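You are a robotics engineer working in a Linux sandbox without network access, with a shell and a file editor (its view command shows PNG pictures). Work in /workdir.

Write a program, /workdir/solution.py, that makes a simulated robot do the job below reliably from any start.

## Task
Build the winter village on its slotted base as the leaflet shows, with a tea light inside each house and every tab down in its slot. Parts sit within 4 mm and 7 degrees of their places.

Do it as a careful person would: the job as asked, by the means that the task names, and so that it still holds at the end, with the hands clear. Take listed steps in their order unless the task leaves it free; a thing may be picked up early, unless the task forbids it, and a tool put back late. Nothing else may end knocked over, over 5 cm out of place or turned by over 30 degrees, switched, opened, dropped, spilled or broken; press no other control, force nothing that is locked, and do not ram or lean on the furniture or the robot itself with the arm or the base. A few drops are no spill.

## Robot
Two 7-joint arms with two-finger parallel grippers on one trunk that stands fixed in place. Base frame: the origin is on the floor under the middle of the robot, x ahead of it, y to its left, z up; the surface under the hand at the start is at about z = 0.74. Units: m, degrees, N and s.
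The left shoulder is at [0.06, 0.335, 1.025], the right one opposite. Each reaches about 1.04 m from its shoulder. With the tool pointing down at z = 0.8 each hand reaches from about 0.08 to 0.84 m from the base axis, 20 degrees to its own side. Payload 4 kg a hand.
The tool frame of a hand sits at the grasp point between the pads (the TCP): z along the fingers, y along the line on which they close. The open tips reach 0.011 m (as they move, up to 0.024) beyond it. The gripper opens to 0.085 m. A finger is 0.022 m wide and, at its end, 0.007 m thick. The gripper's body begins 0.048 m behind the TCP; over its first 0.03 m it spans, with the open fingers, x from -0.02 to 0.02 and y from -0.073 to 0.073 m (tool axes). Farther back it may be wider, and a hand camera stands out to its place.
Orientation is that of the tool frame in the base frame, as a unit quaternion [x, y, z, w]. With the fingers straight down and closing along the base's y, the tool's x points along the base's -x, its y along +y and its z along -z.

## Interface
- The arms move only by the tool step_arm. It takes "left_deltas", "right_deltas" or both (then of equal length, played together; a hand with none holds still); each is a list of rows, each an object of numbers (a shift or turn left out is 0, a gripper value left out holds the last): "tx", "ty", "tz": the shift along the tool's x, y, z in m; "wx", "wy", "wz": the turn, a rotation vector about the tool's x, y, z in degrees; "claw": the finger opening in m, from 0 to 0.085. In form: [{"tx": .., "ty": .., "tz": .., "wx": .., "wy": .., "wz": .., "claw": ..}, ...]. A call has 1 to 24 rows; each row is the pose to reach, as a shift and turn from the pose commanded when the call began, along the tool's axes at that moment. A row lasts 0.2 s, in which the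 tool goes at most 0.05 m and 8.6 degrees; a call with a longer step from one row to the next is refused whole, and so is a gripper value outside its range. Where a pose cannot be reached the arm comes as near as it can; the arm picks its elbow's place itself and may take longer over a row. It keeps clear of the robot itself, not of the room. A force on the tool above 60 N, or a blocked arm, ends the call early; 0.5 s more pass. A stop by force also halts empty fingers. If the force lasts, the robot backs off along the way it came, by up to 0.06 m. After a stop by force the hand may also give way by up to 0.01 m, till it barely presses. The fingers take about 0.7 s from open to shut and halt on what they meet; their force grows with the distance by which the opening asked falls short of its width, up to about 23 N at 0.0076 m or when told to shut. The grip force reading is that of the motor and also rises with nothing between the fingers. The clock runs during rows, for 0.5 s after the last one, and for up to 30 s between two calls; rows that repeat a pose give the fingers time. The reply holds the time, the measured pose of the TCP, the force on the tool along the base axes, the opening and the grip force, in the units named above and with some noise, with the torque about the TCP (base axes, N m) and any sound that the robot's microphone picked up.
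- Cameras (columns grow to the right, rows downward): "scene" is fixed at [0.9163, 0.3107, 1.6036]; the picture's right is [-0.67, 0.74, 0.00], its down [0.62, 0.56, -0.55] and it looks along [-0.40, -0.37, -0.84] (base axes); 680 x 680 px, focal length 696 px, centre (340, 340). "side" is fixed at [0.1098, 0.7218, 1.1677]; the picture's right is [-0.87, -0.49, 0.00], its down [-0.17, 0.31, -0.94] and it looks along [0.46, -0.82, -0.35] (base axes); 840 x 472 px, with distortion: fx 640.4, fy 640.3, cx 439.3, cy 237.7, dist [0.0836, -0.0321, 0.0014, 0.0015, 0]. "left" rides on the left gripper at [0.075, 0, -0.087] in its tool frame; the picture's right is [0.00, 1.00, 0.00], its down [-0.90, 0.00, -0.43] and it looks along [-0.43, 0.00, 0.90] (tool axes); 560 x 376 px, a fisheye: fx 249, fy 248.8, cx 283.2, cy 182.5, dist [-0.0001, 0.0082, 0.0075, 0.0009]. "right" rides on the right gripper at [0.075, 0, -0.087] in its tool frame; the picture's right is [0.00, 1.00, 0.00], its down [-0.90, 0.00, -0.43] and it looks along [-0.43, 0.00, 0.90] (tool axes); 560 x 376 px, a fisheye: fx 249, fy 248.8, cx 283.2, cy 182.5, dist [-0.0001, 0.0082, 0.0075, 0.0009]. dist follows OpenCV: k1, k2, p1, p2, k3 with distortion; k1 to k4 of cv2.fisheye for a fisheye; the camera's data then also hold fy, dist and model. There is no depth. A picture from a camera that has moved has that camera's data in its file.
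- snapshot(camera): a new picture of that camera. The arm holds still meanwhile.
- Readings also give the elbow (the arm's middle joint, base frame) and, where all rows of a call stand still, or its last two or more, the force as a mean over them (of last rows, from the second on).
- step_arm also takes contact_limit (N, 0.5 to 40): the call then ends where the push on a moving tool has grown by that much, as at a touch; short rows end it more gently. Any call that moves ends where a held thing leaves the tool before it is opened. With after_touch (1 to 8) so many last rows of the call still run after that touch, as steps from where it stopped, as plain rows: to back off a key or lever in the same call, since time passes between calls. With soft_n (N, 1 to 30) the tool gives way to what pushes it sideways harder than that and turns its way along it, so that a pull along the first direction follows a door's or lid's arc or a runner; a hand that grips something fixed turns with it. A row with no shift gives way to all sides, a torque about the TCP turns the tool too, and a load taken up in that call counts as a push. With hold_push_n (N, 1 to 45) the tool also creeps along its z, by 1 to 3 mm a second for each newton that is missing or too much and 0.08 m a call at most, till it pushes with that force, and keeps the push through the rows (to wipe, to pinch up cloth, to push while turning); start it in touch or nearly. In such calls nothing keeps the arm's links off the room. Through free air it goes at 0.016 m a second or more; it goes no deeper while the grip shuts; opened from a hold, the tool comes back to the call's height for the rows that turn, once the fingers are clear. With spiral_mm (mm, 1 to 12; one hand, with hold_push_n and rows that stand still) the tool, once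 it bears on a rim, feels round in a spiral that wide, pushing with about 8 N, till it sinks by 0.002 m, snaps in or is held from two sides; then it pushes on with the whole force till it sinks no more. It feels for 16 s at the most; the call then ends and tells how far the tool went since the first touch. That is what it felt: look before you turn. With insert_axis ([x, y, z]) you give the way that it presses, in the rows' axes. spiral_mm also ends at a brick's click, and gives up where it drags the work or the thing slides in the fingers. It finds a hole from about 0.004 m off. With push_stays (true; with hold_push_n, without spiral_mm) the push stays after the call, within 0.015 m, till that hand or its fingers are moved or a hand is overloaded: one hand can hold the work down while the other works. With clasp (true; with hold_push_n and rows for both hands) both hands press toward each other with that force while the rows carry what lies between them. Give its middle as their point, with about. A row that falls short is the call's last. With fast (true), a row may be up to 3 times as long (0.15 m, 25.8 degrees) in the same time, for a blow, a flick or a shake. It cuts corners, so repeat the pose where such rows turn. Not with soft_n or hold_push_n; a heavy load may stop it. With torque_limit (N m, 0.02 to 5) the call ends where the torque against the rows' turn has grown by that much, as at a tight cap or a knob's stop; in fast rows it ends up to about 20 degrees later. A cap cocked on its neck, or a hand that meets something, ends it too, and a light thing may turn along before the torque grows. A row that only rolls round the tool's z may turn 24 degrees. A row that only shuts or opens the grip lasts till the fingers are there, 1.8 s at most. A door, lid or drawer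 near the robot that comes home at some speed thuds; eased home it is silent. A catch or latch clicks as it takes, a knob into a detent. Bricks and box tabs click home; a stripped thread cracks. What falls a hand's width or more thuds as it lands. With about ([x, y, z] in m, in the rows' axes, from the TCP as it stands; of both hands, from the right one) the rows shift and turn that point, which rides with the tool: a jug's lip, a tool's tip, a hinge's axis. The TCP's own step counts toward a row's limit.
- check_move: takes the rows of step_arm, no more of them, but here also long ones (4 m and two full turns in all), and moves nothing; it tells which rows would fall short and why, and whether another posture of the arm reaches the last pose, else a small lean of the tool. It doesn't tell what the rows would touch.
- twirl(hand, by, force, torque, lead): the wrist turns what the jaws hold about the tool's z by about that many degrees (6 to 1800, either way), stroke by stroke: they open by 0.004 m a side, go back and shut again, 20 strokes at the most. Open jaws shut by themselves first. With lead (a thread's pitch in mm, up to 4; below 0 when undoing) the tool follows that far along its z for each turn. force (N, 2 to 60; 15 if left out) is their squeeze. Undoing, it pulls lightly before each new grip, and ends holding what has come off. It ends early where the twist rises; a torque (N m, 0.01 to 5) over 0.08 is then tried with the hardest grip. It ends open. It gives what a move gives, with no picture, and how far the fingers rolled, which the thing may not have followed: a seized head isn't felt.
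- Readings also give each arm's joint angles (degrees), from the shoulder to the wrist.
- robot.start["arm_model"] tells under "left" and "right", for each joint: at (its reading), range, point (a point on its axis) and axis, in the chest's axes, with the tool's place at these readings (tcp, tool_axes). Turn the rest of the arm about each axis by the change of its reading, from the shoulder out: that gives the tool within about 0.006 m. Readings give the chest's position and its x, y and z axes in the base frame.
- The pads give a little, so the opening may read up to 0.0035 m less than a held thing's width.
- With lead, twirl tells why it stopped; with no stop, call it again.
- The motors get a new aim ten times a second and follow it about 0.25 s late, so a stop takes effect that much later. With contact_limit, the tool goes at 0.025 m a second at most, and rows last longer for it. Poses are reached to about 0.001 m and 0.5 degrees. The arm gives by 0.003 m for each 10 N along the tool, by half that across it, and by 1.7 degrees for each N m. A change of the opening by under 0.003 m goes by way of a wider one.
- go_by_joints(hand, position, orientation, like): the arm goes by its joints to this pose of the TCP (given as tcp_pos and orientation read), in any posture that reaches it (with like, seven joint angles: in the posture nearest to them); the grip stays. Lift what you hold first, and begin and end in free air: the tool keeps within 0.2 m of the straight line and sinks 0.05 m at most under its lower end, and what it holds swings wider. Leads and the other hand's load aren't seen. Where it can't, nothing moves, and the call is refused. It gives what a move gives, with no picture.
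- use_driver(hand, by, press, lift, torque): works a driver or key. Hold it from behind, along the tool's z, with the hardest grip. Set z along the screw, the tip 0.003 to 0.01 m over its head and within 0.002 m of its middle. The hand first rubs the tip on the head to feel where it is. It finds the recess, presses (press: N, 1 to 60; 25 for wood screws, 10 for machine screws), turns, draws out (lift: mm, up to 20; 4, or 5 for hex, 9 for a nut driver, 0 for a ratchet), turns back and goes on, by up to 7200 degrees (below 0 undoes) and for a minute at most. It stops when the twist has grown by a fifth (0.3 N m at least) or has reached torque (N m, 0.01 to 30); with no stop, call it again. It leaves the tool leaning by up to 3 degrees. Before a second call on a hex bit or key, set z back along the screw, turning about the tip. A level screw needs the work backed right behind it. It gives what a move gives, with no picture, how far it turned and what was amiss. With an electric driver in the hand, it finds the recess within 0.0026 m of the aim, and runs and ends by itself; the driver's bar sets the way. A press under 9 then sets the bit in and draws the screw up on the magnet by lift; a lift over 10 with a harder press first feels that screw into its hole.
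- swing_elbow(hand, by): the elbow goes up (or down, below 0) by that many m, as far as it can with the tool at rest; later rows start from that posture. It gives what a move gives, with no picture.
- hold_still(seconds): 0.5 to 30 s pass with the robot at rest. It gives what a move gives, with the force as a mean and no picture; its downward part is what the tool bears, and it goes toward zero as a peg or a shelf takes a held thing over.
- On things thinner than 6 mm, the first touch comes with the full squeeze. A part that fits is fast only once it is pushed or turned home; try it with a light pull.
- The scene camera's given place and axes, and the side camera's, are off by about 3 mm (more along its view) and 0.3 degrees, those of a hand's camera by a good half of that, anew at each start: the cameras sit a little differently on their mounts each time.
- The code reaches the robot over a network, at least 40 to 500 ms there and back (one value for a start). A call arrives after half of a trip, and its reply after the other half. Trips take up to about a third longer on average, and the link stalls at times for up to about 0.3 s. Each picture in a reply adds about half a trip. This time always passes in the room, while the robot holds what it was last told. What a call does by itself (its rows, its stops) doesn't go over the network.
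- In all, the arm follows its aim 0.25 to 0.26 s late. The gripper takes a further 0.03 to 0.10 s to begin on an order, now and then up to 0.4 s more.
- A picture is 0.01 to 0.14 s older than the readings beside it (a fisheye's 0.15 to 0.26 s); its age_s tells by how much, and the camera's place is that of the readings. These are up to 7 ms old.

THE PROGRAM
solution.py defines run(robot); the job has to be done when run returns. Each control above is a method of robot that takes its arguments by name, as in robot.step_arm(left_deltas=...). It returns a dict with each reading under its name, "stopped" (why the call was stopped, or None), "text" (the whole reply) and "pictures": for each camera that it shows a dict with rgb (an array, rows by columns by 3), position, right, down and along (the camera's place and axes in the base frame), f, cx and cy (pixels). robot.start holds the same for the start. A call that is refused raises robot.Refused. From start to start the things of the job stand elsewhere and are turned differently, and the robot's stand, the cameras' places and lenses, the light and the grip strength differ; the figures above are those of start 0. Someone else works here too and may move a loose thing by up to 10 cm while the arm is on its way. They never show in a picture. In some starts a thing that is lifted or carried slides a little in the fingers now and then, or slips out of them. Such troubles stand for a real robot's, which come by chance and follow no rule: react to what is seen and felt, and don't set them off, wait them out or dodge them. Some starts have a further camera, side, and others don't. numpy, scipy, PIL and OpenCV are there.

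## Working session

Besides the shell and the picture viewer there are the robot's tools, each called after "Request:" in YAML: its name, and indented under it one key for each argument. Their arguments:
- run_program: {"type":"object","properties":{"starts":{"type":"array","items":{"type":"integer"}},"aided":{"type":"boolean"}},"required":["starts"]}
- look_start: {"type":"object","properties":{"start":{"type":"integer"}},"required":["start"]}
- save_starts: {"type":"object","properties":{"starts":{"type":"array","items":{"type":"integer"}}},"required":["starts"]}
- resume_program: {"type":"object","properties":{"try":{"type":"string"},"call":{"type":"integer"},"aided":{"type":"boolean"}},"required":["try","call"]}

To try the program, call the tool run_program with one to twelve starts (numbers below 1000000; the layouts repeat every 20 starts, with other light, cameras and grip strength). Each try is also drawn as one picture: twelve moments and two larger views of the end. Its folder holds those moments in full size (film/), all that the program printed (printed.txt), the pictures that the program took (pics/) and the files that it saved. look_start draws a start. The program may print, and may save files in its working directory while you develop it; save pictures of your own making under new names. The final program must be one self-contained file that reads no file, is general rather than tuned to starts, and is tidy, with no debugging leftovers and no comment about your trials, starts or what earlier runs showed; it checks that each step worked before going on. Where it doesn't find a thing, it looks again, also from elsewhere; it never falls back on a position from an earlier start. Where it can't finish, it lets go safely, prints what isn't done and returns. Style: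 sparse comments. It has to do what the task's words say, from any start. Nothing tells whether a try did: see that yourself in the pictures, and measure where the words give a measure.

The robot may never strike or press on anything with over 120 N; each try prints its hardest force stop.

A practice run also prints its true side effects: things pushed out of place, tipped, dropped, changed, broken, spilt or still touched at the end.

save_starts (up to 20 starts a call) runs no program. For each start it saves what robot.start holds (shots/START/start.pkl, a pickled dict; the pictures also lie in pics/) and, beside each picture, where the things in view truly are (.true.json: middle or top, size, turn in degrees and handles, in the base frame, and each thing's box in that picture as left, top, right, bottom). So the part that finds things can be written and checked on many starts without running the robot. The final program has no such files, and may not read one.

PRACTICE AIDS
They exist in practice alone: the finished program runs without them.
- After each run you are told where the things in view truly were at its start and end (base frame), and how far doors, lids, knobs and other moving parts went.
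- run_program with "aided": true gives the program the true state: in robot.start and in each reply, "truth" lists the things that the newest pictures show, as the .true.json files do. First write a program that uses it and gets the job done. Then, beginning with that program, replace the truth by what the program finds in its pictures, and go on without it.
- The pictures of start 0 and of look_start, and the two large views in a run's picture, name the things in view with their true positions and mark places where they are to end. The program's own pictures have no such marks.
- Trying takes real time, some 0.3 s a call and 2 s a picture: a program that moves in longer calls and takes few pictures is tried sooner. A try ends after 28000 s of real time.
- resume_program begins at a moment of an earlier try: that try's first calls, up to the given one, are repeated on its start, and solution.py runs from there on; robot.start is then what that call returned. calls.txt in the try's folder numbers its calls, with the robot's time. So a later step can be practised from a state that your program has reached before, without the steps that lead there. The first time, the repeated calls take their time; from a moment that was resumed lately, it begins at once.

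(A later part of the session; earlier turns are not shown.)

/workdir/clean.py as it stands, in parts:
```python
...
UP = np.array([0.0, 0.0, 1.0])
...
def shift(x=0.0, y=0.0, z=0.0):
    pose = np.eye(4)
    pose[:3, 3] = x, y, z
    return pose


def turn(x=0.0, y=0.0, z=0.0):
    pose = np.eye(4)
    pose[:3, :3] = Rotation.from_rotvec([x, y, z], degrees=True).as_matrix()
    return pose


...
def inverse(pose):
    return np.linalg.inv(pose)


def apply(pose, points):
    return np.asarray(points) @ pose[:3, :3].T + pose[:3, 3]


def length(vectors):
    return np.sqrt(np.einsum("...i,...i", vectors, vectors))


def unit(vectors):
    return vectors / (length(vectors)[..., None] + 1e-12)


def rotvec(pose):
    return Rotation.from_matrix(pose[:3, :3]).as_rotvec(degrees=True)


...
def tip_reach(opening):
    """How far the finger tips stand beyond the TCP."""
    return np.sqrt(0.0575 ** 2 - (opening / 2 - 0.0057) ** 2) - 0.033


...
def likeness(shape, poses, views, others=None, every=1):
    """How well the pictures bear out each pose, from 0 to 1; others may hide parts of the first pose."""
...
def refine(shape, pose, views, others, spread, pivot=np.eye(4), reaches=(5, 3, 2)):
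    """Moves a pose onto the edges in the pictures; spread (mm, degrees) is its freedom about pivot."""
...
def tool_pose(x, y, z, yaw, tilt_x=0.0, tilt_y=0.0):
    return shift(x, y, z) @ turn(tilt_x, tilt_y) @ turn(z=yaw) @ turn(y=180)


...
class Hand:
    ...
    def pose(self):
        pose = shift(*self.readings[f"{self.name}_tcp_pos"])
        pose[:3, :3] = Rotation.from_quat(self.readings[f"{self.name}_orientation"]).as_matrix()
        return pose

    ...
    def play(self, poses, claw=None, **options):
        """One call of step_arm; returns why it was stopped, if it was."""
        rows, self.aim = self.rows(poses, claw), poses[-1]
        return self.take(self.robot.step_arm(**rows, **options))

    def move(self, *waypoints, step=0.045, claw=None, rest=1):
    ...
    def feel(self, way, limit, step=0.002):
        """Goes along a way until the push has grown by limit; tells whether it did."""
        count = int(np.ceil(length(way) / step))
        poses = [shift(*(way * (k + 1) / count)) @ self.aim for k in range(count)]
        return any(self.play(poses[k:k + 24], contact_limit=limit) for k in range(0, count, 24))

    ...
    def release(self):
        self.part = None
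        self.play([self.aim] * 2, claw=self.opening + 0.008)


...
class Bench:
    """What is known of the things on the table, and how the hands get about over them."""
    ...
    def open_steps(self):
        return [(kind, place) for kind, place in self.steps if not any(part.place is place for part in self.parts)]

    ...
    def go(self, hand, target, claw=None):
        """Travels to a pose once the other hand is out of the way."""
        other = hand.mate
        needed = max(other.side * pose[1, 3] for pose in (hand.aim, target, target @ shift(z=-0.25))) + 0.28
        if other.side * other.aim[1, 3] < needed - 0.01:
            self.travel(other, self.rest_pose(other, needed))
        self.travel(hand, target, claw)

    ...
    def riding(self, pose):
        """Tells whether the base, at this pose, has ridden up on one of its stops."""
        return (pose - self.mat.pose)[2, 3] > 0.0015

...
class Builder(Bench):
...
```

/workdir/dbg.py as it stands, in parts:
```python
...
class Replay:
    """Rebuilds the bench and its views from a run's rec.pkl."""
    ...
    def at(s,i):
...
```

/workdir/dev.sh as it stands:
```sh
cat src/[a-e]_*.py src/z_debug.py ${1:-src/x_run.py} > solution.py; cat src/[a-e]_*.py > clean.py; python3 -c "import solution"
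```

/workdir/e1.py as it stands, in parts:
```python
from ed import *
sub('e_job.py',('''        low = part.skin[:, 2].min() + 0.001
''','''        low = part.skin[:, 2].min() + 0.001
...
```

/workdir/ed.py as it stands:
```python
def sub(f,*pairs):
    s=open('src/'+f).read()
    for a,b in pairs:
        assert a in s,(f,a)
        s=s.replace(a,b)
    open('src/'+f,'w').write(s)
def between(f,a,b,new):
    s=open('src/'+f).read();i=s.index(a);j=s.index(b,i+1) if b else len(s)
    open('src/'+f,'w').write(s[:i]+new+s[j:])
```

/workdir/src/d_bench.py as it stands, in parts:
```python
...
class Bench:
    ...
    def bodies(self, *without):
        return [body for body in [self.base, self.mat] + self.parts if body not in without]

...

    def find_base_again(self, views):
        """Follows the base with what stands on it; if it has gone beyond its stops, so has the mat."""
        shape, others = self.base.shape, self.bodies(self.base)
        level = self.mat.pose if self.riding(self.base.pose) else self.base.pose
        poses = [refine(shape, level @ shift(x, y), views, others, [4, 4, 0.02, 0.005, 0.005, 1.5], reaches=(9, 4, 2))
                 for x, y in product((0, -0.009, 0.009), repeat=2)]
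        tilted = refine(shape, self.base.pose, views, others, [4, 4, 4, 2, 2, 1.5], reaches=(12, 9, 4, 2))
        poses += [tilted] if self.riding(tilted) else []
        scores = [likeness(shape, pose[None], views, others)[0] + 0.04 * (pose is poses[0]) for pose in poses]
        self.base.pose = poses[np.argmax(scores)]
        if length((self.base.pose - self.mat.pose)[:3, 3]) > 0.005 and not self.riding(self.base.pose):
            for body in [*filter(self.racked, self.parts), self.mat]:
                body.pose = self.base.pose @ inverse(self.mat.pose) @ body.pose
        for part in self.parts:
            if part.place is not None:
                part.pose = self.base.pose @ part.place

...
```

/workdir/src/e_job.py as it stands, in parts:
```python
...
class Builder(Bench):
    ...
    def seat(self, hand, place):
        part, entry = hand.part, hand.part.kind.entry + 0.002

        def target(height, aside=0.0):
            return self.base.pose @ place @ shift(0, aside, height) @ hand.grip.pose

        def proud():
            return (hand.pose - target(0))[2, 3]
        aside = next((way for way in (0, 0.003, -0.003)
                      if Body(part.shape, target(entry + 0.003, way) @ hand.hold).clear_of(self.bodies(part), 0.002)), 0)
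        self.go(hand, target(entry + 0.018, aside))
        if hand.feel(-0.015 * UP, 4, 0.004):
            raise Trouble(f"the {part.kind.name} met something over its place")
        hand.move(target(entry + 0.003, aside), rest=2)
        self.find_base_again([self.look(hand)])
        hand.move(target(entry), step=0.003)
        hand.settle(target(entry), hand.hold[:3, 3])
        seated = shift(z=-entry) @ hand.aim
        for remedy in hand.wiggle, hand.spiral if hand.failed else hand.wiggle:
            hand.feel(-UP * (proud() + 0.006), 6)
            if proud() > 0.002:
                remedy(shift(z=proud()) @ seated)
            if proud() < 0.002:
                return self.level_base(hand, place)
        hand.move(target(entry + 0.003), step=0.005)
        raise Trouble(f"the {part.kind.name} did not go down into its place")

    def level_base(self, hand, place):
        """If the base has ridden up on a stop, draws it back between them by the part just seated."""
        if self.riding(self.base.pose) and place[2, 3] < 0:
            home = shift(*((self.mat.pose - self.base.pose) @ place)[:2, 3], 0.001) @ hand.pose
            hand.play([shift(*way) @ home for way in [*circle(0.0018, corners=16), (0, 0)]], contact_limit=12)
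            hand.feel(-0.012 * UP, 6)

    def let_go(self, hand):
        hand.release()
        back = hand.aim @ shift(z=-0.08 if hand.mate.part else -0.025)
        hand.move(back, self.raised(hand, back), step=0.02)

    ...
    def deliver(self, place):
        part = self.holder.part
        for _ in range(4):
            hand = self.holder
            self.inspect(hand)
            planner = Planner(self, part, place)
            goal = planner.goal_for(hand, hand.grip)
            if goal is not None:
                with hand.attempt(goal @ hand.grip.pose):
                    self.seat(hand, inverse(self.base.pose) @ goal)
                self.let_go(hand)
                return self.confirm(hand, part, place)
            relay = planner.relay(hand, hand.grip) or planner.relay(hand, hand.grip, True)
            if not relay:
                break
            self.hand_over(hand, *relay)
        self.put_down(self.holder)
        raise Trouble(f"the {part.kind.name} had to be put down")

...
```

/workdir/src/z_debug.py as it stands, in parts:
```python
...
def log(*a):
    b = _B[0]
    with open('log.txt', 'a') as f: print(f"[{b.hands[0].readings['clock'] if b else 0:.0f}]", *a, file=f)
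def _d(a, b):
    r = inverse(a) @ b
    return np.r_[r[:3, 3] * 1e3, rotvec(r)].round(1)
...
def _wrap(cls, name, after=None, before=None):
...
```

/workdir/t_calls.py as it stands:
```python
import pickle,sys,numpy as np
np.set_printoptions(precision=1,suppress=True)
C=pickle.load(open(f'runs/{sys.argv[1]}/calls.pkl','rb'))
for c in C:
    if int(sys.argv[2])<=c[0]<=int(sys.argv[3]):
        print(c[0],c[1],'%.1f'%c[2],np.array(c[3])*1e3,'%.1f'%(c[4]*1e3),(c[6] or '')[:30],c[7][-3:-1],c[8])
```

Request:
run_program:
  starts: [14,3,7]
  aided: true

```text
start 14: the program ran to its end; ended at 611 s after 300 calls; force stops 0; side effects: none; picture: runs/025_start14/film.png
truly, at the start (base frame, m): blue gable wall middle [0.561, 0.26, 0.783], turned -90.0 degrees; blue side wall middle [0.501, -0.28, 0.772], turned -90.0 degrees; blue gable wall middle [0.442, -0.18, 0.783], turned -90.0 degrees; blue side wall middle [0.561, 0.36, 0.772], turned -90.0 degrees; blue chimney roof middle [0.292, -0.217, 0.771], turned -97.0 degrees; battery tea light middle [0.395, -0.274, 0.764], turned -137.0 degrees; teal gable wall middle [0.502, -0.18, 0.794], turned -90.0 degrees; teal side wall middle [0.441, 0.26, 0.781], turned -90.0 degrees; teal gable wall middle [0.562, -0.28, 0.794], turned -90.0 degrees; teal side wall middle [0.441, 0.36, 0.781], turned -90.0 degrees; teal chimney roof middle [0.376, 0.359, 0.774], turned 161.0 degrees; battery tea light middle [0.376, 0.122, 0.764], turned 155.0 degrees; tall fir foot middle [0.562, -0.18, 0.788], turned -90.0 degrees; tall fir crown middle [0.5, 0.26, 0.792], turned -90.0 degrees; short fir foot middle [0.501, 0.36, 0.778], turned -90.0 degrees; short fir crown middle [0.44, -0.28, 0.78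], turned -90.0 degrees
truly, at the end (base frame, m): blue gable wall middle [0.562, 0.26, 0.783], turned -90.0 degrees; blue side wall middle [0.501, -0.28, 0.772], turned -90.0 degrees; blue gable wall middle [0.442, -0.18, 0.783], turned -90.0 degrees; blue side wall middle [0.561, 0.36, 0.772], turned -90.0 degrees; blue chimney roof middle [0.292, -0.217, 0.771], turned -97.0 degrees; battery tea light middle [0.395, -0.274, 0.764], turned -137.0 degrees; teal gable wall middle [0.503, -0.18, 0.794], turned -90.0 degrees; teal side wall middle [0.507, -0.031, 0.788], turned 0.0 degrees; teal gable wall middle [0.563, -0.28, 0.794], turned -90.0 degrees; teal side wall middle [0.507, 0.023, 0.788], turned 0.0 degrees; teal chimney roof middle [0.376, 0.359, 0.774], turned 161.0 degrees; battery tea light middle [0.376, 0.122, 0.764], turned 155.0 degrees; tall fir foot middle [0.505, -0.08, 0.795], turned -90.0 degrees; tall fir crown middle [0.5, 0.26, 0.792], turned -90.0 degrees; short fir foot middle [0.497, 0.162, 0.785], turned -90.0 degrees; short fir crown middle [0.44, -0.28, 0.78], turned -90.0 degrees
The village is built.

start 3: the program ran to its end; ended at 691 s after 358 calls; force stops 0; side effects: none; picture: runs/025_start3/film.png
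truly, at the start (base frame, m): blue gable wall middle [0.511, 0.31, 0.783], turned -90.0 degrees; blue side wall middle [0.451, -0.23, 0.772], turned -90.0 degrees; blue gable wall middle [0.391, -0.13, 0.783], turned -90.0 degrees; blue side wall middle [0.511, 0.41, 0.772], turned -90.0 degrees; blue chimney roof middle [0.239, 0.028, 0.769], turned 22.0 degrees; battery tea light middle [0.285, -0.142, 0.764], turned 11.0 degrees; teal gable wall middle [0.452, -0.13, 0.794], turned -90.0 degrees; teal side wall middle [0.391, 0.31, 0.781], turned -90.0 degrees; teal gable wall middle [0.512, -0.23, 0.794], turned -90.0 degrees; teal side wall middle [0.391, 0.41, 0.781], turned -90.0 degrees; teal chimney roof middle [0.274, 0.193, 0.774], turned 150.0 degrees; battery tea light middle [0.283, 0.305, 0.764], turned -21.0 degrees; tall fir foot middle [0.512, -0.13, 0.788], turned -90.0 degrees; tall fir crown middle [0.45, 0.31, 0.792], turned -90.0 degrees; short fir foot middle [0.451, 0.41, 0.778], turned -90.0 degrees; short fir crown middle [0.39, -0.23, 0.78], turned -90.0 degrees
truly, at the end (base frame, m): blue gable wall middle [0.512, 0.31, 0.783], turned -90.0 degrees; blue side wall middle [0.457, 0.168, 0.779], turned 180.0 degrees; blue gable wall middle [0.392, -0.13, 0.783], turned -90.0 degrees; blue side wall middle [0.458, 0.115, 0.779], turned 0.0 degrees; blue chimney roof middle [0.239, 0.027, 0.768], turned 21.0 degrees; battery tea light middle [0.285, -0.142, 0.764], turned 11.0 degrees; teal gable wall middle [0.453, -0.13, 0.794], turned -90.0 degrees; teal side wall middle [0.392, 0.31, 0.781], turned -90.0 degrees; teal gable wall middle [0.513, -0.23, 0.794], turned -90.0 degrees; teal side wall middle [0.392, 0.41, 0.781],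 turned -90.0 degrees; teal chimney roof middle [0.274, 0.193, 0.774], turned 150.0 degrees; battery tea light middle [0.283, 0.305, 0.764], turned -21.0 degrees; tall fir foot middle [0.456, -0.031, 0.795], turned -90.0 degrees; tall fir crown middle [0.45, 0.31, 0.792], turned -90.0 degrees; short fir foot middle [0.448, 0.211, 0.785], turned -90.0 degrees; short fir crown middle [0.448, 0.211, 0.798], turned 180.0 degrees
The village is built.

start 7: the program ran to its end; ended at 873 s after 436 calls; force stops 0; side effects: none; picture: runs/025_start7/film.png
truly, at the start (base frame, m): blue gable wall middle [0.561, 0.16, 0.783], turned -90.0 degrees; blue side wall middle [0.501, -0.38, 0.772], turned -90.0 degrees; blue gable wall middle [0.441, -0.28, 0.783], turned -90.0 degrees; blue side wall middle [0.561, 0.26, 0.772], turned -90.0 degrees; blue chimney roof middle [0.293, -0.282, 0.767], turned 8.0 degrees; battery tea light middle [0.37, -0.125, 0.764], turned -116.0 degrees; teal gable wall middle [0.502, -0.28, 0.794], turned -90.0 degrees; teal side wall middle [0.441, 0.16, 0.781], turned -90.0 degrees; teal gable wall middle [0.562, -0.38, 0.794], turned -90.0 degrees; teal side wall middle [0.441, 0.26, 0.781], turned -90.0 degrees; teal chimney roof middle [0.327, 0.053, 0.774], turned 93.0 degrees; battery tea light middle [0.307, 0.175, 0.764], turned 77.0 degrees; tall fir foot middle [0.562, -0.28, 0.788], turned -90.0 degrees; tall fir crown middle [0.5, 0.16, 0.792], turned -90.0 degrees; short fir foot middle [0.501, 0.26, 0.778], turned -90.0 degrees; short fir crown middle [0.44, -0.38, 0.78], turned -90.0 degrees
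truly, at the end (base frame, m): blue gable wall middle [0.562, 0.16, 0.783], turned -90.0 degrees; blue side wall middle [0.508, 0.018, 0.779], turned -180.0 degrees; blue gable wall middle [0.442, -0.28, 0.783], turned -90.0 degrees; blue side wall middle [0.507, -0.035, 0.779], turned 0.0 degrees; blue chimney roof middle [0.293, -0.282, 0.767], turned 8.0 degrees; battery tea light middle [0.37, -0.125, 0.764], turned -116.0 degrees; teal gable wall middle [0.504, -0.28, 0.794], turned -90.0 degrees; teal side wall middle [0.442, 0.16, 0.781], turned -90.0 degrees; teal gable wall middle [0.564, -0.38, 0.794], turned -90.0 degrees; teal side wall middle [0.442, 0.26, 0.781], turned -90.0 degrees; teal chimney roof middle [0.327, 0.053, 0.774], turned 93.0 degrees; battery tea light middle [0.307, 0.175, 0.764], turned 77.0 degrees; tall fir foot middle [0.506, -0.181, 0.795], turned -90.0 degrees; tall fir crown middle [0.5, 0.16, 0.792], turned -90.0 degrees; short fir foot middle [0.498, 0.061, 0.785], turned -90.0 degrees; short fir crown middle [0.498, 0.061, 0.798], turned 179.0 degrees
Setback: the fence slipped out of the fingers.
The village is built.
```

```bash
cd /workdir && for s in 14 3 7; do echo == $s; ./lg 025_start$s 'STEP|RIDE|LEVEL|  base|TROUB|wiggle|feel' 60 100; done
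```

```text
== 14
[97] STEP tall fir foot call 50
[171]   base 1 [ 0.4  0.1  0.   0.  -0.  -0.1]
[177]   feel [ 0.1  0.3 13.7] -> [ 0.4 -0.3 -0.7]
[184] RIDE made 78
[201]   base 2 [ 0.8  0.3 -0.   0.   0.   0.1]
[201] STEP short fir foot call 87
[251]   base 1 [ 0.9  0.3 -0.   0.   0.   0.4]
[258]   feel [-0.  -0.1 13.5] -> [-0.2 -0.2 -0. ]
[274]   base 2 [ 0.7  0.7 -0.1 -0.   0.   0.3]
[274] STEP bear call 125
[324]   base 1 [ 0.1  0.  -0.1 -0.   0.   0.4]
[330]   feel [-0.2  0.2 13.5] -> [ 0.5 -0.2  1.3]
[336] RIDE made 154
[353]   base 2 [-0.  -0.1 -0.1 -0.   0.   0.4]
[353] STEP fence call 163
[405]   base 1 [ 0.2 -0.2 -0.1 -0.   0.   0.2]
[410]   feel [ 0.1  0.1 13. ] -> [ 0.1 -0.1 -0.4]
[428]   base 2 [ 0.1 -0.1 -0.1  0.   0.   0.3]
[428] STEP teal side wall call 201
[478]   base 1 [ 0.2 -0.5 -0.1 -0.   0.   0.4]
[488]   feel [-0.6  0.5 13.1] -> [-0.1 -0.1 -0.3]
[495] RIDE made 235
[512]   base 2 [ 0.3 -0.4 -0.2 -0.   0.   0.3]
[512] STEP teal side wall call 245
[557]   base 1 [ 0.4 -0.7 -0.2 -0.   0.   0.3]
[565]   feel [ 0.1 -0.3 12.7] -> [ 0.5 -0.3 -0.1]
[582]   base 2 [ 0.1 -0.6 -0.2 -0.   0.   0.3]
[603]   base 4 [ 0.1 -0.1 -0.2 -0.   0.   0.2]
== 3
[92] STEP short fir foot call 50
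[171]   base 1 [-0.1  0.2 -0.  -0.  -0.   0.1]
[177]   feel [-0.2  0.1 12.5] -> [ 0.3 -0.2 -0. ]
[183] RIDE made 81
[200]   base 2 [ 0.4 -0.1 -0.  -0.   0.   0. ]
[200] STEP fence call 90
[249]   base 1 [ 0.3 -0.3 -0.  -0.  -0.  -0.1]
[258]   feel [-0.5 -1.  13.6] -> [ 0.4 -0.4 -0.2]
[274]   base 2 [ 0.6  0.  -0.   0.  -0.  -0. ]
[274] STEP tall fir foot call 132
[322]   base 1 [ 0.5  0.  -0.   0.  -0.  -0. ]
[328]   feel [ 0.2  0.1 13.3] -> [ 0.1  0.5 -0.4]
[335] RIDE made 162
[352]   base 2 [ 1.  -0.6 -0.1  0.  -0.   0. ]
[352] STEP bear call 171
[402]   base 1 [ 0.6 -0.2 -0.1  0.  -0.   0.2]
[411]   feel [-0.3 -0.2 13.6] -> [-0.6 -0.2  8.7]
[415]   wiggle [-0.6 -0.  -0.4] [-1.4, 3.8, 8.9]
[433]   base 2 [ 0.4 -0.6 -0.1  0.  -0.   0.1]
[433] STEP short fir crown call 215
[483]   base 1 [ 0.4 -0.6 -0.1 -0.  -0.  -0.1]
[494]   feel [ 0.3  0.1 52. ] -> [0.6 0.5 0.2]
[511]   base 2 [ 1.2 -0.7 -0.1 -0.  -0.   0.2]
[511] STEP blue side wall call 256
[558]   base 1 [ 0.8 -0.5 -0.1 -0.  -0.   0.2]
[564]   feel [ 0.1  0.2 13.7] -> [-0.4  0.   0.1]
[571] RIDE made 288
[587]   base 2 [ 0.9 -0.4 -0.1 -0.  -0.   0.2]
[587] STEP blue side wall call 297
[639]   base 1 [ 0.5 -0.5 -0.1 -0.  -0.  -0. ]
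[648]   feel [ 0.2 -0.1 13.5] -> [-0.3  0.4 -0.4]
[662]   base 2 [ 0.9 -0.9 -0.1 -0.  -0.   0. ]
[683]   base 4 [ 0.8 -0.5 -0.1 -0.  -0.   0.4]
== 7
[105] STEP short fir foot call 50
[181]   base 1 [ 0.1  0.2  0.   0.   0.  -0.2]
[189]   feel [ 0.4  0.  12.4] -> [ 0.3 -0.2  0.2]
[196] RIDE made 80
[212]   base 2 [ 0.9 -0.2  0.   0.  -0.  -0. ]
[212] STEP fence call 89
[260] TROUBLE in seat call 113 : the fence slipped out of the fingers
[395]   base 1 [ 0.4  0.3  0.  -0.  -0.  -0.2]
[406]   feel [-0.2 -0.5 13.3] -> [-0.3 -0.3  0. ]
[422]   base 2 [ 0.2  0.2  0.  -0.  -0.  -0.1]
[422] STEP tall fir foot call 198
[473]   base 1 [ 0.2 -0.2  0.  -0.  -0.  -0.2]
[483]   feel [-0.4  0.9 12.7] -> [ 0.7  0.3 -0.2]
[490] RIDE made 233
[507]   base 2 [-0.2 -0.5  0.   0.  -0.   0.1]
[507] STEP bear call 242
[560]   base 1 [ 0.6 -0.4  0.   0.  -0.   0. ]
[566]   feel [-0.3  0.1 12.4] -> [-0.   0.1  9.6]
[570]   wiggle [0.3 0.2 0.2] [0.1, 3.4, 8.2]
[589]   base 2 [ 0.8 -0.3  0.   0.  -0.   0.1]
[589] STEP short fir crown call 285
[641]   base 1 [ 1.1 -0.5  0.   0.  -0.   0. ]
[656]   feel [ 0.4 -0.1 52.2] -> [ 0.5 -1.1  0.5]
[677]   base 2 [ 0.6 -0.1  0.   0.  -0.  -0.2]
[677] STEP blue side wall call 331
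[730]   base 1 [ 0.5 -0.8  0.   0.  -0.   0.1]
[739]   feel [-0.3  0.2 13.8] -> [ 1.1 -0.3 -0.3]
[746] RIDE made 366
[762]   base 2 [ 0.7 -0.4  0.   0.  -0.  -0. ]
[762] STEP blue side wall call 375
[815]   base 1 [ 0.9 -0.8  0.   0.  -0.   0. ]
[822]   feel [ 0.   0.  12.7] -> [ 0.1 -0.1 -0.3]
[841]   base 2 [ 0.9 -0.5  0.   0.  -0.  -0. ]
[865]   base 4 [ 0.5 -0.1  0.   0.  -0.  -0.6]
```

```bash
cd /workdir && cat > src/x_ride.py <<'E'
_DROP = 0; _SEED = 3
_open = Bench.open_steps
def _steps(s):
    st = _open(s); k = _T.setdefault('v', _T['rng'].integers(2))
    order = [['fence', 'short fir foot', 'tall fir foot', 'blue side wall'], ['bear', 'tall fir foot', 'short fir foot', 'teal side wall']][k]
    return [x for n in order for x in st if x[0].name == n]
Bench.open_steps = _steps
_persist = Builder.persist
def _ps(s, kind, place):
    if not s.riding(s.base.pose) and len(s.open_steps()) > 1:
        h = s.hands[0]; B = s.base.pose
        a = tool_pose(*apply(B, (.0535, .052, -.003 + tip_reach(.033))), 90)
        s.go(h, shift(z=.02) @ a, .044); h.move(a, step=.004, rest=2); h.play([a] * 2, claw=0)
        p = apply(B, (-.07, .052, -.018)); dx = _T['rng'].uniform(.0015, .003)
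        t = lambda ang, x: shift(*p + (x, 0, 0)) @ turn(y=-ang) @ shift(*-p) @ a
        h.move(t(4.5, 0), t(4.5, dx), t(3, dx), step=.002, rest=2); h.release(); h.move(shift(z=.1) @ h.aim)
        log('RIDE made', s.robot.n, dx)
    return _persist(s, kind, place)
Builder.persist = _ps
_wrap(Bench, 'find_base_again', lambda s, r, p, v: log('  base', len(v), _d(s.mat.pose, s.base.pose)))
_wrap(Builder, 'level_base', lambda s, r, p, *a: s.riding(s.base.pose) and log('LEVELLED'))
ROUNDS = 2
E
sh dev.sh src/x_ride.py
```

```text
(no output)
```

Request:
run_program:
  starts: [14,3]
  aided: true

```text
start 14: the program ran to its end; ended at 327 s after 146 calls; force stops 0; side effects: none; picture: runs/026_start14/film.png
truly, at the start (base frame, m): blue gable wall middle [0.561, 0.26, 0.783], turned -90.0 degrees; blue side wall middle [0.501, -0.28, 0.772], turned -90.0 degrees; blue gable wall middle [0.442, -0.18, 0.783], turned -90.0 degrees; blue side wall middle [0.561, 0.36, 0.772], turned -90.0 degrees; blue chimney roof middle [0.292, -0.217, 0.771], turned -97.0 degrees; battery tea light middle [0.395, -0.274, 0.764], turned -137.0 degrees; teal gable wall middle [0.502, -0.18, 0.794], turned -90.0 degrees; teal side wall middle [0.441, 0.26, 0.781], turned -90.0 degrees; teal gable wall middle [0.562, -0.28, 0.794], turned -90.0 degrees; teal side wall middle [0.441, 0.36, 0.781], turned -90.0 degrees; teal chimney roof middle [0.376, 0.359, 0.774], turned 161.0 degrees; battery tea light middle [0.376, 0.122, 0.764], turned 155.0 degrees; tall fir foot middle [0.562, -0.18, 0.788], turned -90.0 degrees; tall fir crown middle [0.5, 0.26, 0.792], turned -90.0 degrees; short fir foot middle [0.501, 0.36, 0.778], turned -90.0 degrees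; short fir crown middle [0.44, -0.28, 0.78], turned -90.0 degrees
truly, at the end (base frame, m): blue gable wall middle [0.562, 0.26, 0.783], turned -90.0 degrees; blue side wall middle [0.501, -0.28, 0.772], turned -90.0 degrees; blue gable wall middle [0.442, -0.18, 0.783], turned -90.0 degrees; blue side wall middle [0.561, 0.36, 0.772], turned -90.0 degrees; blue chimney roof middle [0.292, -0.217, 0.771], turned -97.0 degrees; battery tea light middle [0.395, -0.274, 0.764], turned -137.0 degrees; teal gable wall middle [0.503, -0.18, 0.794], turned -90.0 degrees; teal side wall middle [0.442, 0.26, 0.781], turned -90.0 degrees; teal gable wall middle [0.563, -0.28, 0.794], turned -90.0 degrees; teal side wall middle [0.442, 0.36, 0.781], turned -90.0 degrees; teal chimney roof middle [0.376, 0.359, 0.774], turned 161.0 degrees; battery tea light middle [0.376, 0.122, 0.764], turned 155.0 degrees; tall fir foot middle [0.562, -0.18, 0.788], turned -90.0 degrees; tall fir crown middle [0.5, 0.26, 0.792], turned -90.0 degrees; short fir foot middle [0.496, 0.162, 0.785], turned -90.0 degrees; short fir crown middle [0.44, -0.28, 0.78], turned -90.0 degrees
Stopping: the left arm did not get there: stopped in row 4 (left hand): the held thing left the tool; the commanded pose is now the measured one.
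Not in place: tall fir foot, blue side wall, blue side wall.

start 3: the program ran to its end; ended at 143 s after 59 calls; force stops 0; side effects: none; picture: runs/026_start3/film.png
truly, at the start (base frame, m): blue gable wall middle [0.511, 0.31, 0.783], turned -90.0 degrees; blue side wall middle [0.451, -0.23, 0.772], turned -90.0 degrees; blue gable wall middle [0.391, -0.13, 0.783], turned -90.0 degrees; blue side wall middle [0.511, 0.41, 0.772], turned -90.0 degrees; blue chimney roof middle [0.239, 0.028, 0.769], turned 22.0 degrees; battery tea light middle [0.285, -0.142, 0.764], turned 11.0 degrees; teal gable wall middle [0.452, -0.13, 0.794], turned -90.0 degrees; teal side wall middle [0.391, 0.31, 0.781], turned -90.0 degrees; teal gable wall middle [0.512, -0.23, 0.794], turned -90.0 degrees; teal side wall middle [0.391, 0.41, 0.781], turned -90.0 degrees; teal chimney roof middle [0.274, 0.193, 0.774], turned 150.0 degrees; battery tea light middle [0.283, 0.305, 0.764], turned -21.0 degrees; tall fir foot middle [0.512, -0.13, 0.788], turned -90.0 degrees; tall fir crown middle [0.45, 0.31, 0.792], turned -90.0 degrees; short fir foot middle [0.451, 0.41, 0.778], turned -90.0 degrees; short fir crown middle [0.39, -0.23, 0.78], turned -90.0 degrees
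truly, at the end (base frame, m): blue gable wall middle [0.511, 0.31, 0.783], turned -90.0 degrees; blue side wall middle [0.451, -0.23, 0.772], turned -90.0 degrees; blue gable wall middle [0.391, -0.13, 0.783], turned -90.0 degrees; blue side wall middle [0.511, 0.41, 0.772], turned -90.0 degrees; blue chimney roof middle [0.239, 0.028, 0.769], turned 22.0 degrees; battery tea light middle [0.285, -0.142, 0.764], turned 11.0 degrees; teal gable wall middle [0.452, -0.13, 0.794], turned -90.0 degrees; teal side wall middle [0.391, 0.31, 0.781], turned -90.0 degrees; teal gable wall middle [0.512, -0.23, 0.794], turned -90.0 degrees; teal side wall middle [0.391, 0.41, 0.781], turned -90.0 degrees; teal chimney roof middle [0.274, 0.193, 0.774], turned 150.0 degrees; battery tea light middle [0.283, 0.305, 0.764], turned -21.0 degrees; tall fir foot middle [0.512, -0.13, 0.788], turned -90.0 degrees; tall fir crown middle [0.45, 0.31, 0.792], turned -90.0 degrees; short fir foot middle [0.451, 0.41, 0.778], turned -90.0 degrees; short fir crown middle [0.39, -0.23, 0.78], turned -90.0 degrees
Stopping: the left arm did not get there: stopped in row 3 (left hand): the held thing left the tool; the commanded pose is now the measured one.
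Not in place: fence, short fir foot, tall fir foot, blue side wall, blue side wall.
```

```bash
cd /workdir; for s in 14 3; do echo == $s; ./lg 026_start$s 'STEP|RIDE|LEVEL|  base|TROUB|wiggle|feel|Error' 50 100; done
```

```text
== 14
[145] RIDE made 57 0.001825292806101082
[145] STEP fence call 57
[195]   base 1 [ 0.6  0.5  2.8 -0.  -2.6 -0.3]
[201]   feel [ 0.   0.1 12.6] -> [ 0.2  0.4 -0.4]
[207]   feel [-0.4  0.9  1.3] -> [-0.3  1.1 -0.3]
[207] LEVELLED
[225]   base 2 [-0.4  0.4  2.6  0.1 -2.5 -0.3]
[225] STEP short fir foot call 97
[277]   base 1 [ 0.2  0.3  2.5 -0.1 -2.5 -0.6]
[284]   feel [-0.1  0.  13. ] -> [ 0.1 -0.   0.4]
[290]   feel [0.3 1.9 1.7] -> [ 0.6  1.9 -3.2]
[290] LEVELLED
[307]   base 2 [-0.5  0.9 -0.  -0.   0.  -0.1]
== 3
```

```bash
cd /workdir && python3 t_calls.py 026_start14 80 90; python3 t_calls.py 026_start14 120 130;  python3 t_calls.py 026_start14 52 57
```

```text
80 right 192.2 [439.6 -22.3 824.7] 2.9  ['travel', 'move'] [0.3, 0.9, 0.5]
81 right 193.8 [439.5 -21.8 809.1] 2.9  ['feel', '<genexpr>'] [0.6, 0.4, 0.3]
82 right 195.0 [439.5 -21.9 809.4] 2.9  ['seat', 'move'] [-1.3, -0.4, 0.5]
84 right 197.4 [437.5 -21.3 808.3] 2.9  ['seat', 'move'] [1.3, -0.3, 0.6]
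85 right 198.6 [437.8 -21.1 806.8] 2.9  ['seat', 'settle'] [0.4, -0.2, -0.2]
86 right 201.4 [438.  -21.  793.8] 2.9 stopped in row 10 (right hand) ['feel', '<genexpr>'] [0.2, -0.9, -0.8]
87 right 205.6 [437.4 -21.6 795.5] 2.9  ['seat', 'level_base'] [0.7, 2.9, -0.3]
88 right 207.1 [437.3 -21.5 793.9] 2.9 stopped in row 3 (right hand): ['feel', '<genexpr>'] [0.4, 1.2, 1.2]
89 right 208.7 [437.3 -21.8 793.7] 10.7  ['let_go', 'release'] [0.0, 0.0, 1.0]
90 right 211.7 [436.2 -22.  884. ] 10.7  ['let_go', 'move'] [0.5, -0.2, -0.8]
120 left 273.9 [493.2 162.2 850.5] 2.9  ['travel', 'move'] [0.1, -0.1, -0.3]
121 left 275.4 [493.4 161.8 834.7] 2.9  ['feel', '<genexpr>'] [-0.3, -0.8, -0.4]
122 left 276.9 [493.5 161.7 835.2] 2.9  ['seat', 'move'] [0.4, 0.3, -0.6]
124 left 279.5 [495.2 161.6 832.4] 2.9  ['seat', 'move'] [0.8, 0.9, -0.4]
125 left 280.7 [495.1 161.7 831.4] 2.9  ['seat', 'settle'] [-0.9, -0.4, -0.9]
126 left 283.7 [495.7 161.7 818.8] 2.9 stopped in row 10 (left hand): ['feel', '<genexpr>'] [-0.6, -0.2, 0.3]
127 left 287.9 [493.4 161.8 820. ] 2.9  ['seat', 'level_base'] [1.6, 1.4, -1.6]
128 left 289.8 [493.5 162.1 815.1] 2.9 stopped in row 5 (left hand):  ['feel', '<genexpr>'] [0.7, 0.1, 0.5]
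129 left 291.1 [492.7 161.6 815.3] 10.5  ['let_go', 'release'] [0.1, -1.1, -0.2]
130 left 293.9 [492.4 162.1 884.7] 10.5  ['let_go', 'move'] [-0.6, -0.4, -0.2]
52 left 132.9 [538.6  91.8 807.1] 44.5  ['travel', 'move'] [-0.4, -1.1, 1.5]
53 left 135.7 [538.7  92.3 786.7] 44.5  ['_ps', 'move'] [1.3, 0.6, -0.3]
54 left 137.3 [538.8  92.2 786.8] 32.5  ['build', '_ps'] [0.2, 1.5, -0.1]
55 left 141.7 [538.   92.4 792.7] 32.5  ['_ps', 'move'] [-0.8, -0.2, -2.5]
56 left 143.3 [538.3  92.1 793.1] 40.0  ['_ps', 'release'] [-0.5, 0.1, -0.7]
57 left 145.3 [538.1  92.4 893.1] 40.0  ['_ps', 'move'] [-0.4, 0.6, -1.6]
```

```bash
cd /workdir && python3 - <<'E'
from ed import *
between('e_job.py','    def level_base','    def let_go','''    def level_base(self, hand):
        """Draws a base that has ridden up on a stop off it, by the part just seated."""
        hand.feel(0.0045 * unit(self.base.pose[:3, 2] * (1, 1, 0)), 12, 0.0005)
        hand.feel(-0.01 * UP, 6)

''')
sub('e_job.py',('return self.level_base(hand, place)','return'),
('''                    self.seat(hand, inverse(self.base.pose) @ goal)
''','''                    self.seat(hand, inverse(self.base.pose) @ goal)
                if self.riding(self.base.pose) and place[2, 3] < 0:
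                    self.level_base(hand)
'''))
E
sed -i 's/        h.move(t(4.5, 0), t(4.5, dx), t(3, dx), step=.002, rest=2); h.release()/        with suppress(Trouble): h.move(t(3.6, 0), t(3.6, dx), t(3, dx), step=.002, rest=2)\n        h.release()/; s/-.003 + tip_reach/-.0037 + tip_reach/' src/x_ride.py; sh dev.sh src/x_ride.py
```

```text
(no output)
```

Request:
run_program:
  starts: [14,7]
  aided: true

```text
start 14: the program ran to its end; ended at 607 s after 301 calls; force stops 0; side effects: none; picture: runs/027_start14/film.png
truly, at the start (base frame, m): blue gable wall middle [0.561, 0.26, 0.783], turned -90.0 degrees; blue side wall middle [0.501, -0.28, 0.772], turned -90.0 degrees; blue gable wall middle [0.442, -0.18, 0.783], turned -90.0 degrees; blue side wall middle [0.561, 0.36, 0.772], turned -90.0 degrees; blue chimney roof middle [0.292, -0.217, 0.771], turned -97.0 degrees; battery tea light middle [0.395, -0.274, 0.764], turned -137.0 degrees; teal gable wall middle [0.502, -0.18, 0.794], turned -90.0 degrees; teal side wall middle [0.441, 0.26, 0.781], turned -90.0 degrees; teal gable wall middle [0.562, -0.28, 0.794], turned -90.0 degrees; teal side wall middle [0.441, 0.36, 0.781], turned -90.0 degrees; teal chimney roof middle [0.376, 0.359, 0.774], turned 161.0 degrees; battery tea light middle [0.376, 0.122, 0.764], turned 155.0 degrees; tall fir foot middle [0.562, -0.18, 0.788], turned -90.0 degrees; tall fir crown middle [0.5, 0.26, 0.792], turned -90.0 degrees; short fir foot middle [0.501, 0.36, 0.778], turned -90.0 degrees; short fir crown middle [0.44, -0.28, 0.78], turned -90.0 degrees
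truly, at the end (base frame, m): blue gable wall middle [0.562, 0.26, 0.783], turned -90.0 degrees; blue side wall middle [0.506, 0.119, 0.779], turned -180.0 degrees; blue gable wall middle [0.442, -0.18, 0.783], turned -90.0 degrees; blue side wall middle [0.506, 0.066, 0.779], turned -1.0 degrees; blue chimney roof middle [0.292, -0.217, 0.771], turned -97.0 degrees; battery tea light middle [0.395, -0.274, 0.764], turned -137.0 degrees; teal gable wall middle [0.503, -0.18, 0.794], turned -90.0 degrees; teal side wall middle [0.442, 0.26, 0.781], turned -90.0 degrees; teal gable wall middle [0.563, -0.28, 0.794], turned -90.0 degrees; teal side wall middle [0.442, 0.36, 0.781], turned -90.0 degrees; teal chimney roof middle [0.376, 0.359, 0.774], turned 161.0 degrees; battery tea light middle [0.376, 0.122, 0.764], turned 155.0 degrees; tall fir foot middle [0.505, -0.079, 0.795], turned -90.0 degrees; tall fir crown middle [0.5, 0.26, 0.792], turned -90.0 degrees; short fir foot middle [0.496, 0.162, 0.785], turned -90.0 degrees; short fir crown middle [0.44, -0.28, 0.78], turned -90.0 degrees
The village is built.

start 7: the program ran to its end; ended at 859 s after 428 calls; force stops 0; side effects: none; picture: runs/027_start7/film.png
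truly, at the start (base frame, m): blue gable wall middle [0.561, 0.16, 0.783], turned -90.0 degrees; blue side wall middle [0.501, -0.38, 0.772], turned -90.0 degrees; blue gable wall middle [0.441, -0.28, 0.783], turned -90.0 degrees; blue side wall middle [0.561, 0.26, 0.772], turned -90.0 degrees; blue chimney roof middle [0.293, -0.282, 0.767], turned 8.0 degrees; battery tea light middle [0.37, -0.125, 0.764], turned -116.0 degrees; teal gable wall middle [0.502, -0.28, 0.794], turned -90.0 degrees; teal side wall middle [0.441, 0.16, 0.781], turned -90.0 degrees; teal gable wall middle [0.562, -0.38, 0.794], turned -90.0 degrees; teal side wall middle [0.441, 0.26, 0.781], turned -90.0 degrees; teal chimney roof middle [0.327, 0.053, 0.774], turned 93.0 degrees; battery tea light middle [0.307, 0.175, 0.764], turned 77.0 degrees; tall fir foot middle [0.562, -0.28, 0.788], turned -90.0 degrees; tall fir crown middle [0.5, 0.16, 0.792], turned -90.0 degrees; short fir foot middle [0.501, 0.26, 0.778], turned -90.0 degrees; short fir crown middle [0.44, -0.38, 0.78], turned -90.0 degrees
truly, at the end (base frame, m): blue gable wall middle [0.56, 0.16, 0.783], turned -90.0 degrees; blue side wall middle [0.508, 0.017, 0.783], turned 179.0 degrees; blue gable wall middle [0.443, -0.28, 0.783], turned -90.0 degrees; blue side wall middle [0.507, -0.036, 0.783], turned -1.0 degrees; blue chimney roof middle [0.293, -0.282, 0.767], turned 8.0 degrees; battery tea light middle [0.37, -0.125, 0.764], turned -116.0 degrees; teal gable wall middle [0.504, -0.28, 0.794], turned -90.0 degrees; teal side wall middle [0.443, 0.16, 0.781], turned -90.0 degrees; teal gable wall middle [0.564, -0.38, 0.794], turned -90.0 degrees; teal side wall middle [0.443, 0.26, 0.781],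 turned -90.0 degrees; teal chimney roof middle [0.333, 0.023, 0.774], turned 91.0 degrees; battery tea light middle [0.307, 0.175, 0.764], turned 77.0 degrees; tall fir foot middle [0.501, -0.181, 0.799], turned -91.0 degrees; tall fir crown middle [0.5, 0.16, 0.792], turned -90.0 degrees; short fir foot middle [0.499, 0.06, 0.789], turned 89.0 degrees; short fir crown middle [0.44, -0.38, 0.78], turned -90.0 degrees
Setback: the short fir foot slipped out of the fingers.
Setback: the short fir foot did not go down into its place.
Setback: the blue side wall slipped out of the fingers.
The village is built.
```

```bash
cd /workdir; for s in 14 7; do echo == $s; ./lg 027_start$s 'STEP|RIDE|LEVEL|  base|TROUB|wiggle|feel|Error' 50 100; done
```

```text
== 14
[140] RIDE made 55 0.001825292806101082
[140] STEP fence call 55
[188]   base 1 [-0.4  0.8  3.1  0.1 -2.5 -0.2]
[198]   feel [-0.1 -0.3 12.8] -> [-0.3  0.1  0.5]
[202]   feel  -> 
[202] LEVELLED
[219]   base 2 [-1.   0.6  0.   0.   0.   0.1]
[242] RIDE made 107 0.0016071394078949039
[242] STEP short fir foot call 107
[288]   base 1 [-1.   1.1  0.   0.   0.  -0.7]
[298]   feel [ 0.6  0.1 14.1] -> [0.1 0.4 0.9]
[315]   base 2 [-0.7  0.5  0.   0.   0.  -0.5]
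[334] RIDE made 153 0.002702691679126278
[334] STEP tall fir foot call 153
[383]   base 1 [ 0.3  0.2  2.9 -0.  -2.6 -0.3]
[389]   feel [ 0.2  0.  13.5] -> [-0.1  0.1  0.3]
[393]   feel  -> 
[393] LEVELLED
[410]   base 2 [-0.6 -0.1  2.9  0.  -2.3 -0.5]
[410] STEP blue side wall call 193
[464]   base 1 [ 0.3  0.4  3.4 -0.1 -2.4 -1. ]
[474]   feel [-0.6  0.3 12.9] -> [ 0.2 -0.1 -0.2]
[479]   feel  -> 
[479] LEVELLED
[496]   base 2 [-0.7  0.5  0.   0.   0.  -0.5]
[496] STEP blue side wall call 239
[550]   base 1 [-0.1  0.5  0.  -0.   0.  -0. ]
[558]   feel [-0.2 -0.1 13.5] -> [-0.   0.2  0.2]
[574]   base 2 [ 0.1  0.6  0.  -0.   0.  -0. ]
[599]   base 4 [-0.9  0.8  0.  -0.   0.  -0.2]
== 7
[152] RIDE made 57 0.002932510017588441
[152] STEP fence call 57
[202]   base 1 [ 1.6 -0.4  3.3 -0.1 -2.5 -0.5]
[212]   feel [-0.2 -0.7 12.5] -> [ 0.3 -0.6  0.2]
[216]   feel  -> 
[216] LEVELLED
[233]   base 2 [ 0.2 -0.6  3.1  0.  -2.9 -0.6]
[233] STEP short fir foot call 100
[266] TROUBLE in inspect call 116 : the short fir foot slipped out of the fingers
[419]   base 1 [ 0.  0. -0.  0. -0.  0.]
[427]   feel [-0.1 -0.1 12.4] -> [-0.1 -0.2  4.6]
[431]   wiggle [-0.1 -0.6  4.4] [-4.6, 3.1, 7.0]
[432]   feel [-0.1 -0.6  4.4] -> [-0.  -0.6  4.5]
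[436]   wiggle [-0.1 -0.9  4.3] [-4.1, 1.2, 7.9]
[438] TROUBLE in seat call 201 : the short fir foot did not go down into its place
[464]   base 1 [ 2.3 -0.1  2.8  0.3 -2.5  0.2]
[474]   feel [-0.2 -0.6 13.2] -> [-0.2  0.3  0.9]
[478]   feel  -> 
[478] LEVELLED
[495]   base 2 [ 0.6  0.2  3.5 -0.1 -2.5  0.9]
[495] STEP tall fir foot call 233
[542]   base 1 [ 1.2 -0.1  3.2 -0.2 -2.6  0.9]
[550]   feel [-0.1 -0.4 12.8] -> [0.3 0.4 0.4]
[554]   feel  -> 
[554] LEVELLED
[570]   base 2 [-0.2 -0.4  3.4  0.  -2.7  0.5]
[570] STEP blue side wall call 272
[602] TROUBLE in inspect call 287 : the blue side wall slipped out of the fingers
[705]   base 1 [-0.1 -0.5  3.8 -0.1 -2.7  1. ]
[715]   feel [ 0.3 -0.2 12.3] -> [ 0.1 -0.2 -0.8]
[720]   feel  -> 
[720] LEVELLED
[738]   base 2 [-2.1  0.3  3.5  0.  -2.5  1.7]
[738] STEP blue side wall call 360
[792]   base 1 [-2.3  0.4  3.4 -0.1 -2.7  1.3]
[803]   feel [-0.7 -0.2 13.3] -> [ 0.2 -0.2  0.3]
[807]   feel  -> 
[807] LEVELLED
[828]   base 2 [-4.8  1.1  3.2 -0.  -2.3  2. ]
[851]   base 4 [-4.1  1.   3.5 -0.  -2.6  2. ]
```

```bash
cd /workdir && python3 - <<'E'
from ed import *
between('d_bench.py','    def find_base_again','            for body in [*filter(self.racked','''    def find_base_again(self, views):
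        """Follows the base with what stands on it; if it has gone beyond its stops, so has the mat."""
        def merit(pose):
            return likeness(shape, pose[None], views, others)[0] + 0.04 * (pose is poses[0])
        shape, others = self.base.shape, self.bodies(self.base)
        level = self.mat.pose if self.riding(self.base.pose) else self.base.pose
        poses = [refine(shape, level @ shift(x, y), views, others, [4, 4, 0.02, 0.005, 0.005, 1.5], reaches=(9, 4, 2))
                 for x, y in product((0, -0.009, 0.009), repeat=2)]
        level = max(poses, key=merit)
        tilted = [refine(shape, pose, views, others, [4, 4, 4, 2, 2, 1.5], reaches=(12, 9, 4, 2))
                  for pose in (level, self.base.pose)]
        self.base.pose = max([level, *filter(self.riding, tilted)], key=merit)
        if length((self.base.pose - self.mat.pose)[:3, 3]) > 0.005 and not self.riding(self.base.pose):
''')
sub('e_job.py',('hand.feel(0.0045 * unit(self.base.pose[:3, 2] * (1, 1, 0)), 12, 0.0005)','hand.feel(0.009 * unit(self.base.pose[:3, 2] * (1, 1, 0)), 8, 0.0005)'))
E
sh dev.sh src/x_ride.py; cat > t_seat.py <<'E'
from dbg import *
import sys
for run in '027_start7','023_start14':
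  R=Replay(run);m=None
  for i,d in enumerate(R.rec):
    if d['why'] in('seat',):
        v=R.at(i);b=R.b;m=b.mat.pose if m is None else m;b.mat.pose=m
        b.find_base_again([v]);r=inverse(m)@b.base.pose
        print(d['n'],np.r_[r[:3,3]*1e3,rotvec(r)].round(1))
E
python3 t_seat.py; python3 t_calls.py 027_start7 86 94;  ./lg 027_start7 . 200 130 | sed -n '/^.266/,/^.419/p'
```

```text
83 [ 1.6 -0.4  3.3 -0.1 -2.5 -0.5]
193 [ 6.6 -1.4  3.1  0.1 -2.8 -2.1]
216 [ 7.6 -2.8  2.8  0.2 -2.5 -2.7]
257 [ 6.4 -2.7  3.2 -0.3 -2.6 -2. ]
342 [ 5.1 -3.1  3.8 -0.2 -2.6 -1.9]
389 [ 3.  -2.   3.3 -0.2 -2.7 -1.7]
123 [ 0.7  0.  -0.  -0.  -0.   0.1]
225 [ 0.4  0.3 -0.  -0.  -0.  -0. ]
357 [ 0.9  0.4  2.6  0.3 -2.2 -0.6]
378 [ 0.9  0.4  2.5 -0.  -1.4 -0.8]
402 [ 1.8 -0.1  3.   0.1 -2.4 -0.2]
554 [ 0.4  0.7  3.6 -0.  -2.4 -0.4]
576 [ 0.3  0.8  3.3  0.  -2.2 -0.4]
601 [ 0.3  0.7  3.1  0.3 -1.3 -0.7]
624 [-0.1  0.9  0.1  0.  -0.  -0.4]
719 [ 0.1  0.9  0.1  0.  -0.  -0. ]
1049 [ 1.2  0.9  0.1  0.  -0.  -0.1]
86 right 206.8 [ 438.8 -123.1  806.1] 2.5  ['seat', 'settle'] [0.0, 0.0, -0.7]
87 right 208.0 [ 437.9 -122.6  806.9] 2.5  ['seat', 'settle'] [0.5, -0.4, -0.9]
88 right 209.1 [ 439.2 -122.3  805.8] 2.5  ['seat', 'settle'] [0.3, -0.2, -0.6]
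89 right 211.8 [ 439.6 -121.8  793.5] 2.5 stopped in row 9 (right hand): ['feel', '<genexpr>'] [0.2, -0.4, 0.3]
90 right 214.4 [ 437.  -121.7  793.6] 2.5  ['feel', '<genexpr>'] [6.6, -0.2, -0.5]
91 right 215.8 [ 436.9 -121.7  793.2] 2.5 stopped in row 4 (right hand): ['feel', '<genexpr>'] [2.0, -0.3, 0.8]
92 right 217.2 [ 434.3 -121.4  793.2] 10.7  ['let_go', 'release'] [0.1, 0.0, -0.6]
93 right 220.2 [ 433.4 -121.5  884.4] 10.7  ['let_go', 'move'] [0.1, -0.7, -0.3]
[266] TROUBLE in inspect call 116 : the short fir foot slipped out of the fingers
[289]   loose 130 [('0.82', [382, 26, 750], 'truth-est [-0.26 -0.09 -0.73] tilt 90/91')] 2s
[304]   close 139 [('0.86', [382, 26, 749], 'truth-est [-0.43  0.04 -0.37] tilt 90/90')] 2s
[320]   update short fir foot 0.83 [ 0.1 -0.4 -0.3 -0.6  0.  -1. ] truth-est [-0.78  0.12 -0.51] tilt 90/90
[320]   close 145 [('0.83', [383, 26, 750], 'truth-est [-0.79  0.13 -0.74] tilt 90/91')] 2s
[343]   closed left call 154 cost 2.9 w 45.0/45.0 flush [183.   0.  -0.] [ 0.7 -0.   0.5 -0.  -1.2  0. ]
[343]   way out [12.  0. 12.]
[354]   inspect [ 0.5  0.2  0.6 -0.6 -0.   0.4] 0.79
[354]   hand over
[379]   closed right call 171 cost 0.2 w 3.0/3.4  [-172.   46.  -15.] [-0.2  0.  -0.4 -0.  -0.6  0. ]
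[382]   check_move 174 {'left hand would fall short': 'row 4 (row 4: joint 6, 7 at its end (1 is at the shoulder); short by 0.003 
[382]   check_move 175 {'left hand would fall short': 'row 4 (row 4: joint 6, 7 at its end (1 is at the shoulder); short by 0.011 
[382]   check_move 176 {'left hand would fall short': 'row 5 (row 5: joint 6, 7 at its end (1 is at the shoulder); short by 0.003 
[395]   swing left [-55.8, 21.6, -42.2, 100.1, -15.4, 72.4, 110.6]
[405]   inspect [ 0.3 -0.   0.5 -0.   0.1  0. ] 0.66
[419]   BASE moved [ 5.  -1.9 -3.4 -0.1  2.9 -2.3]
```

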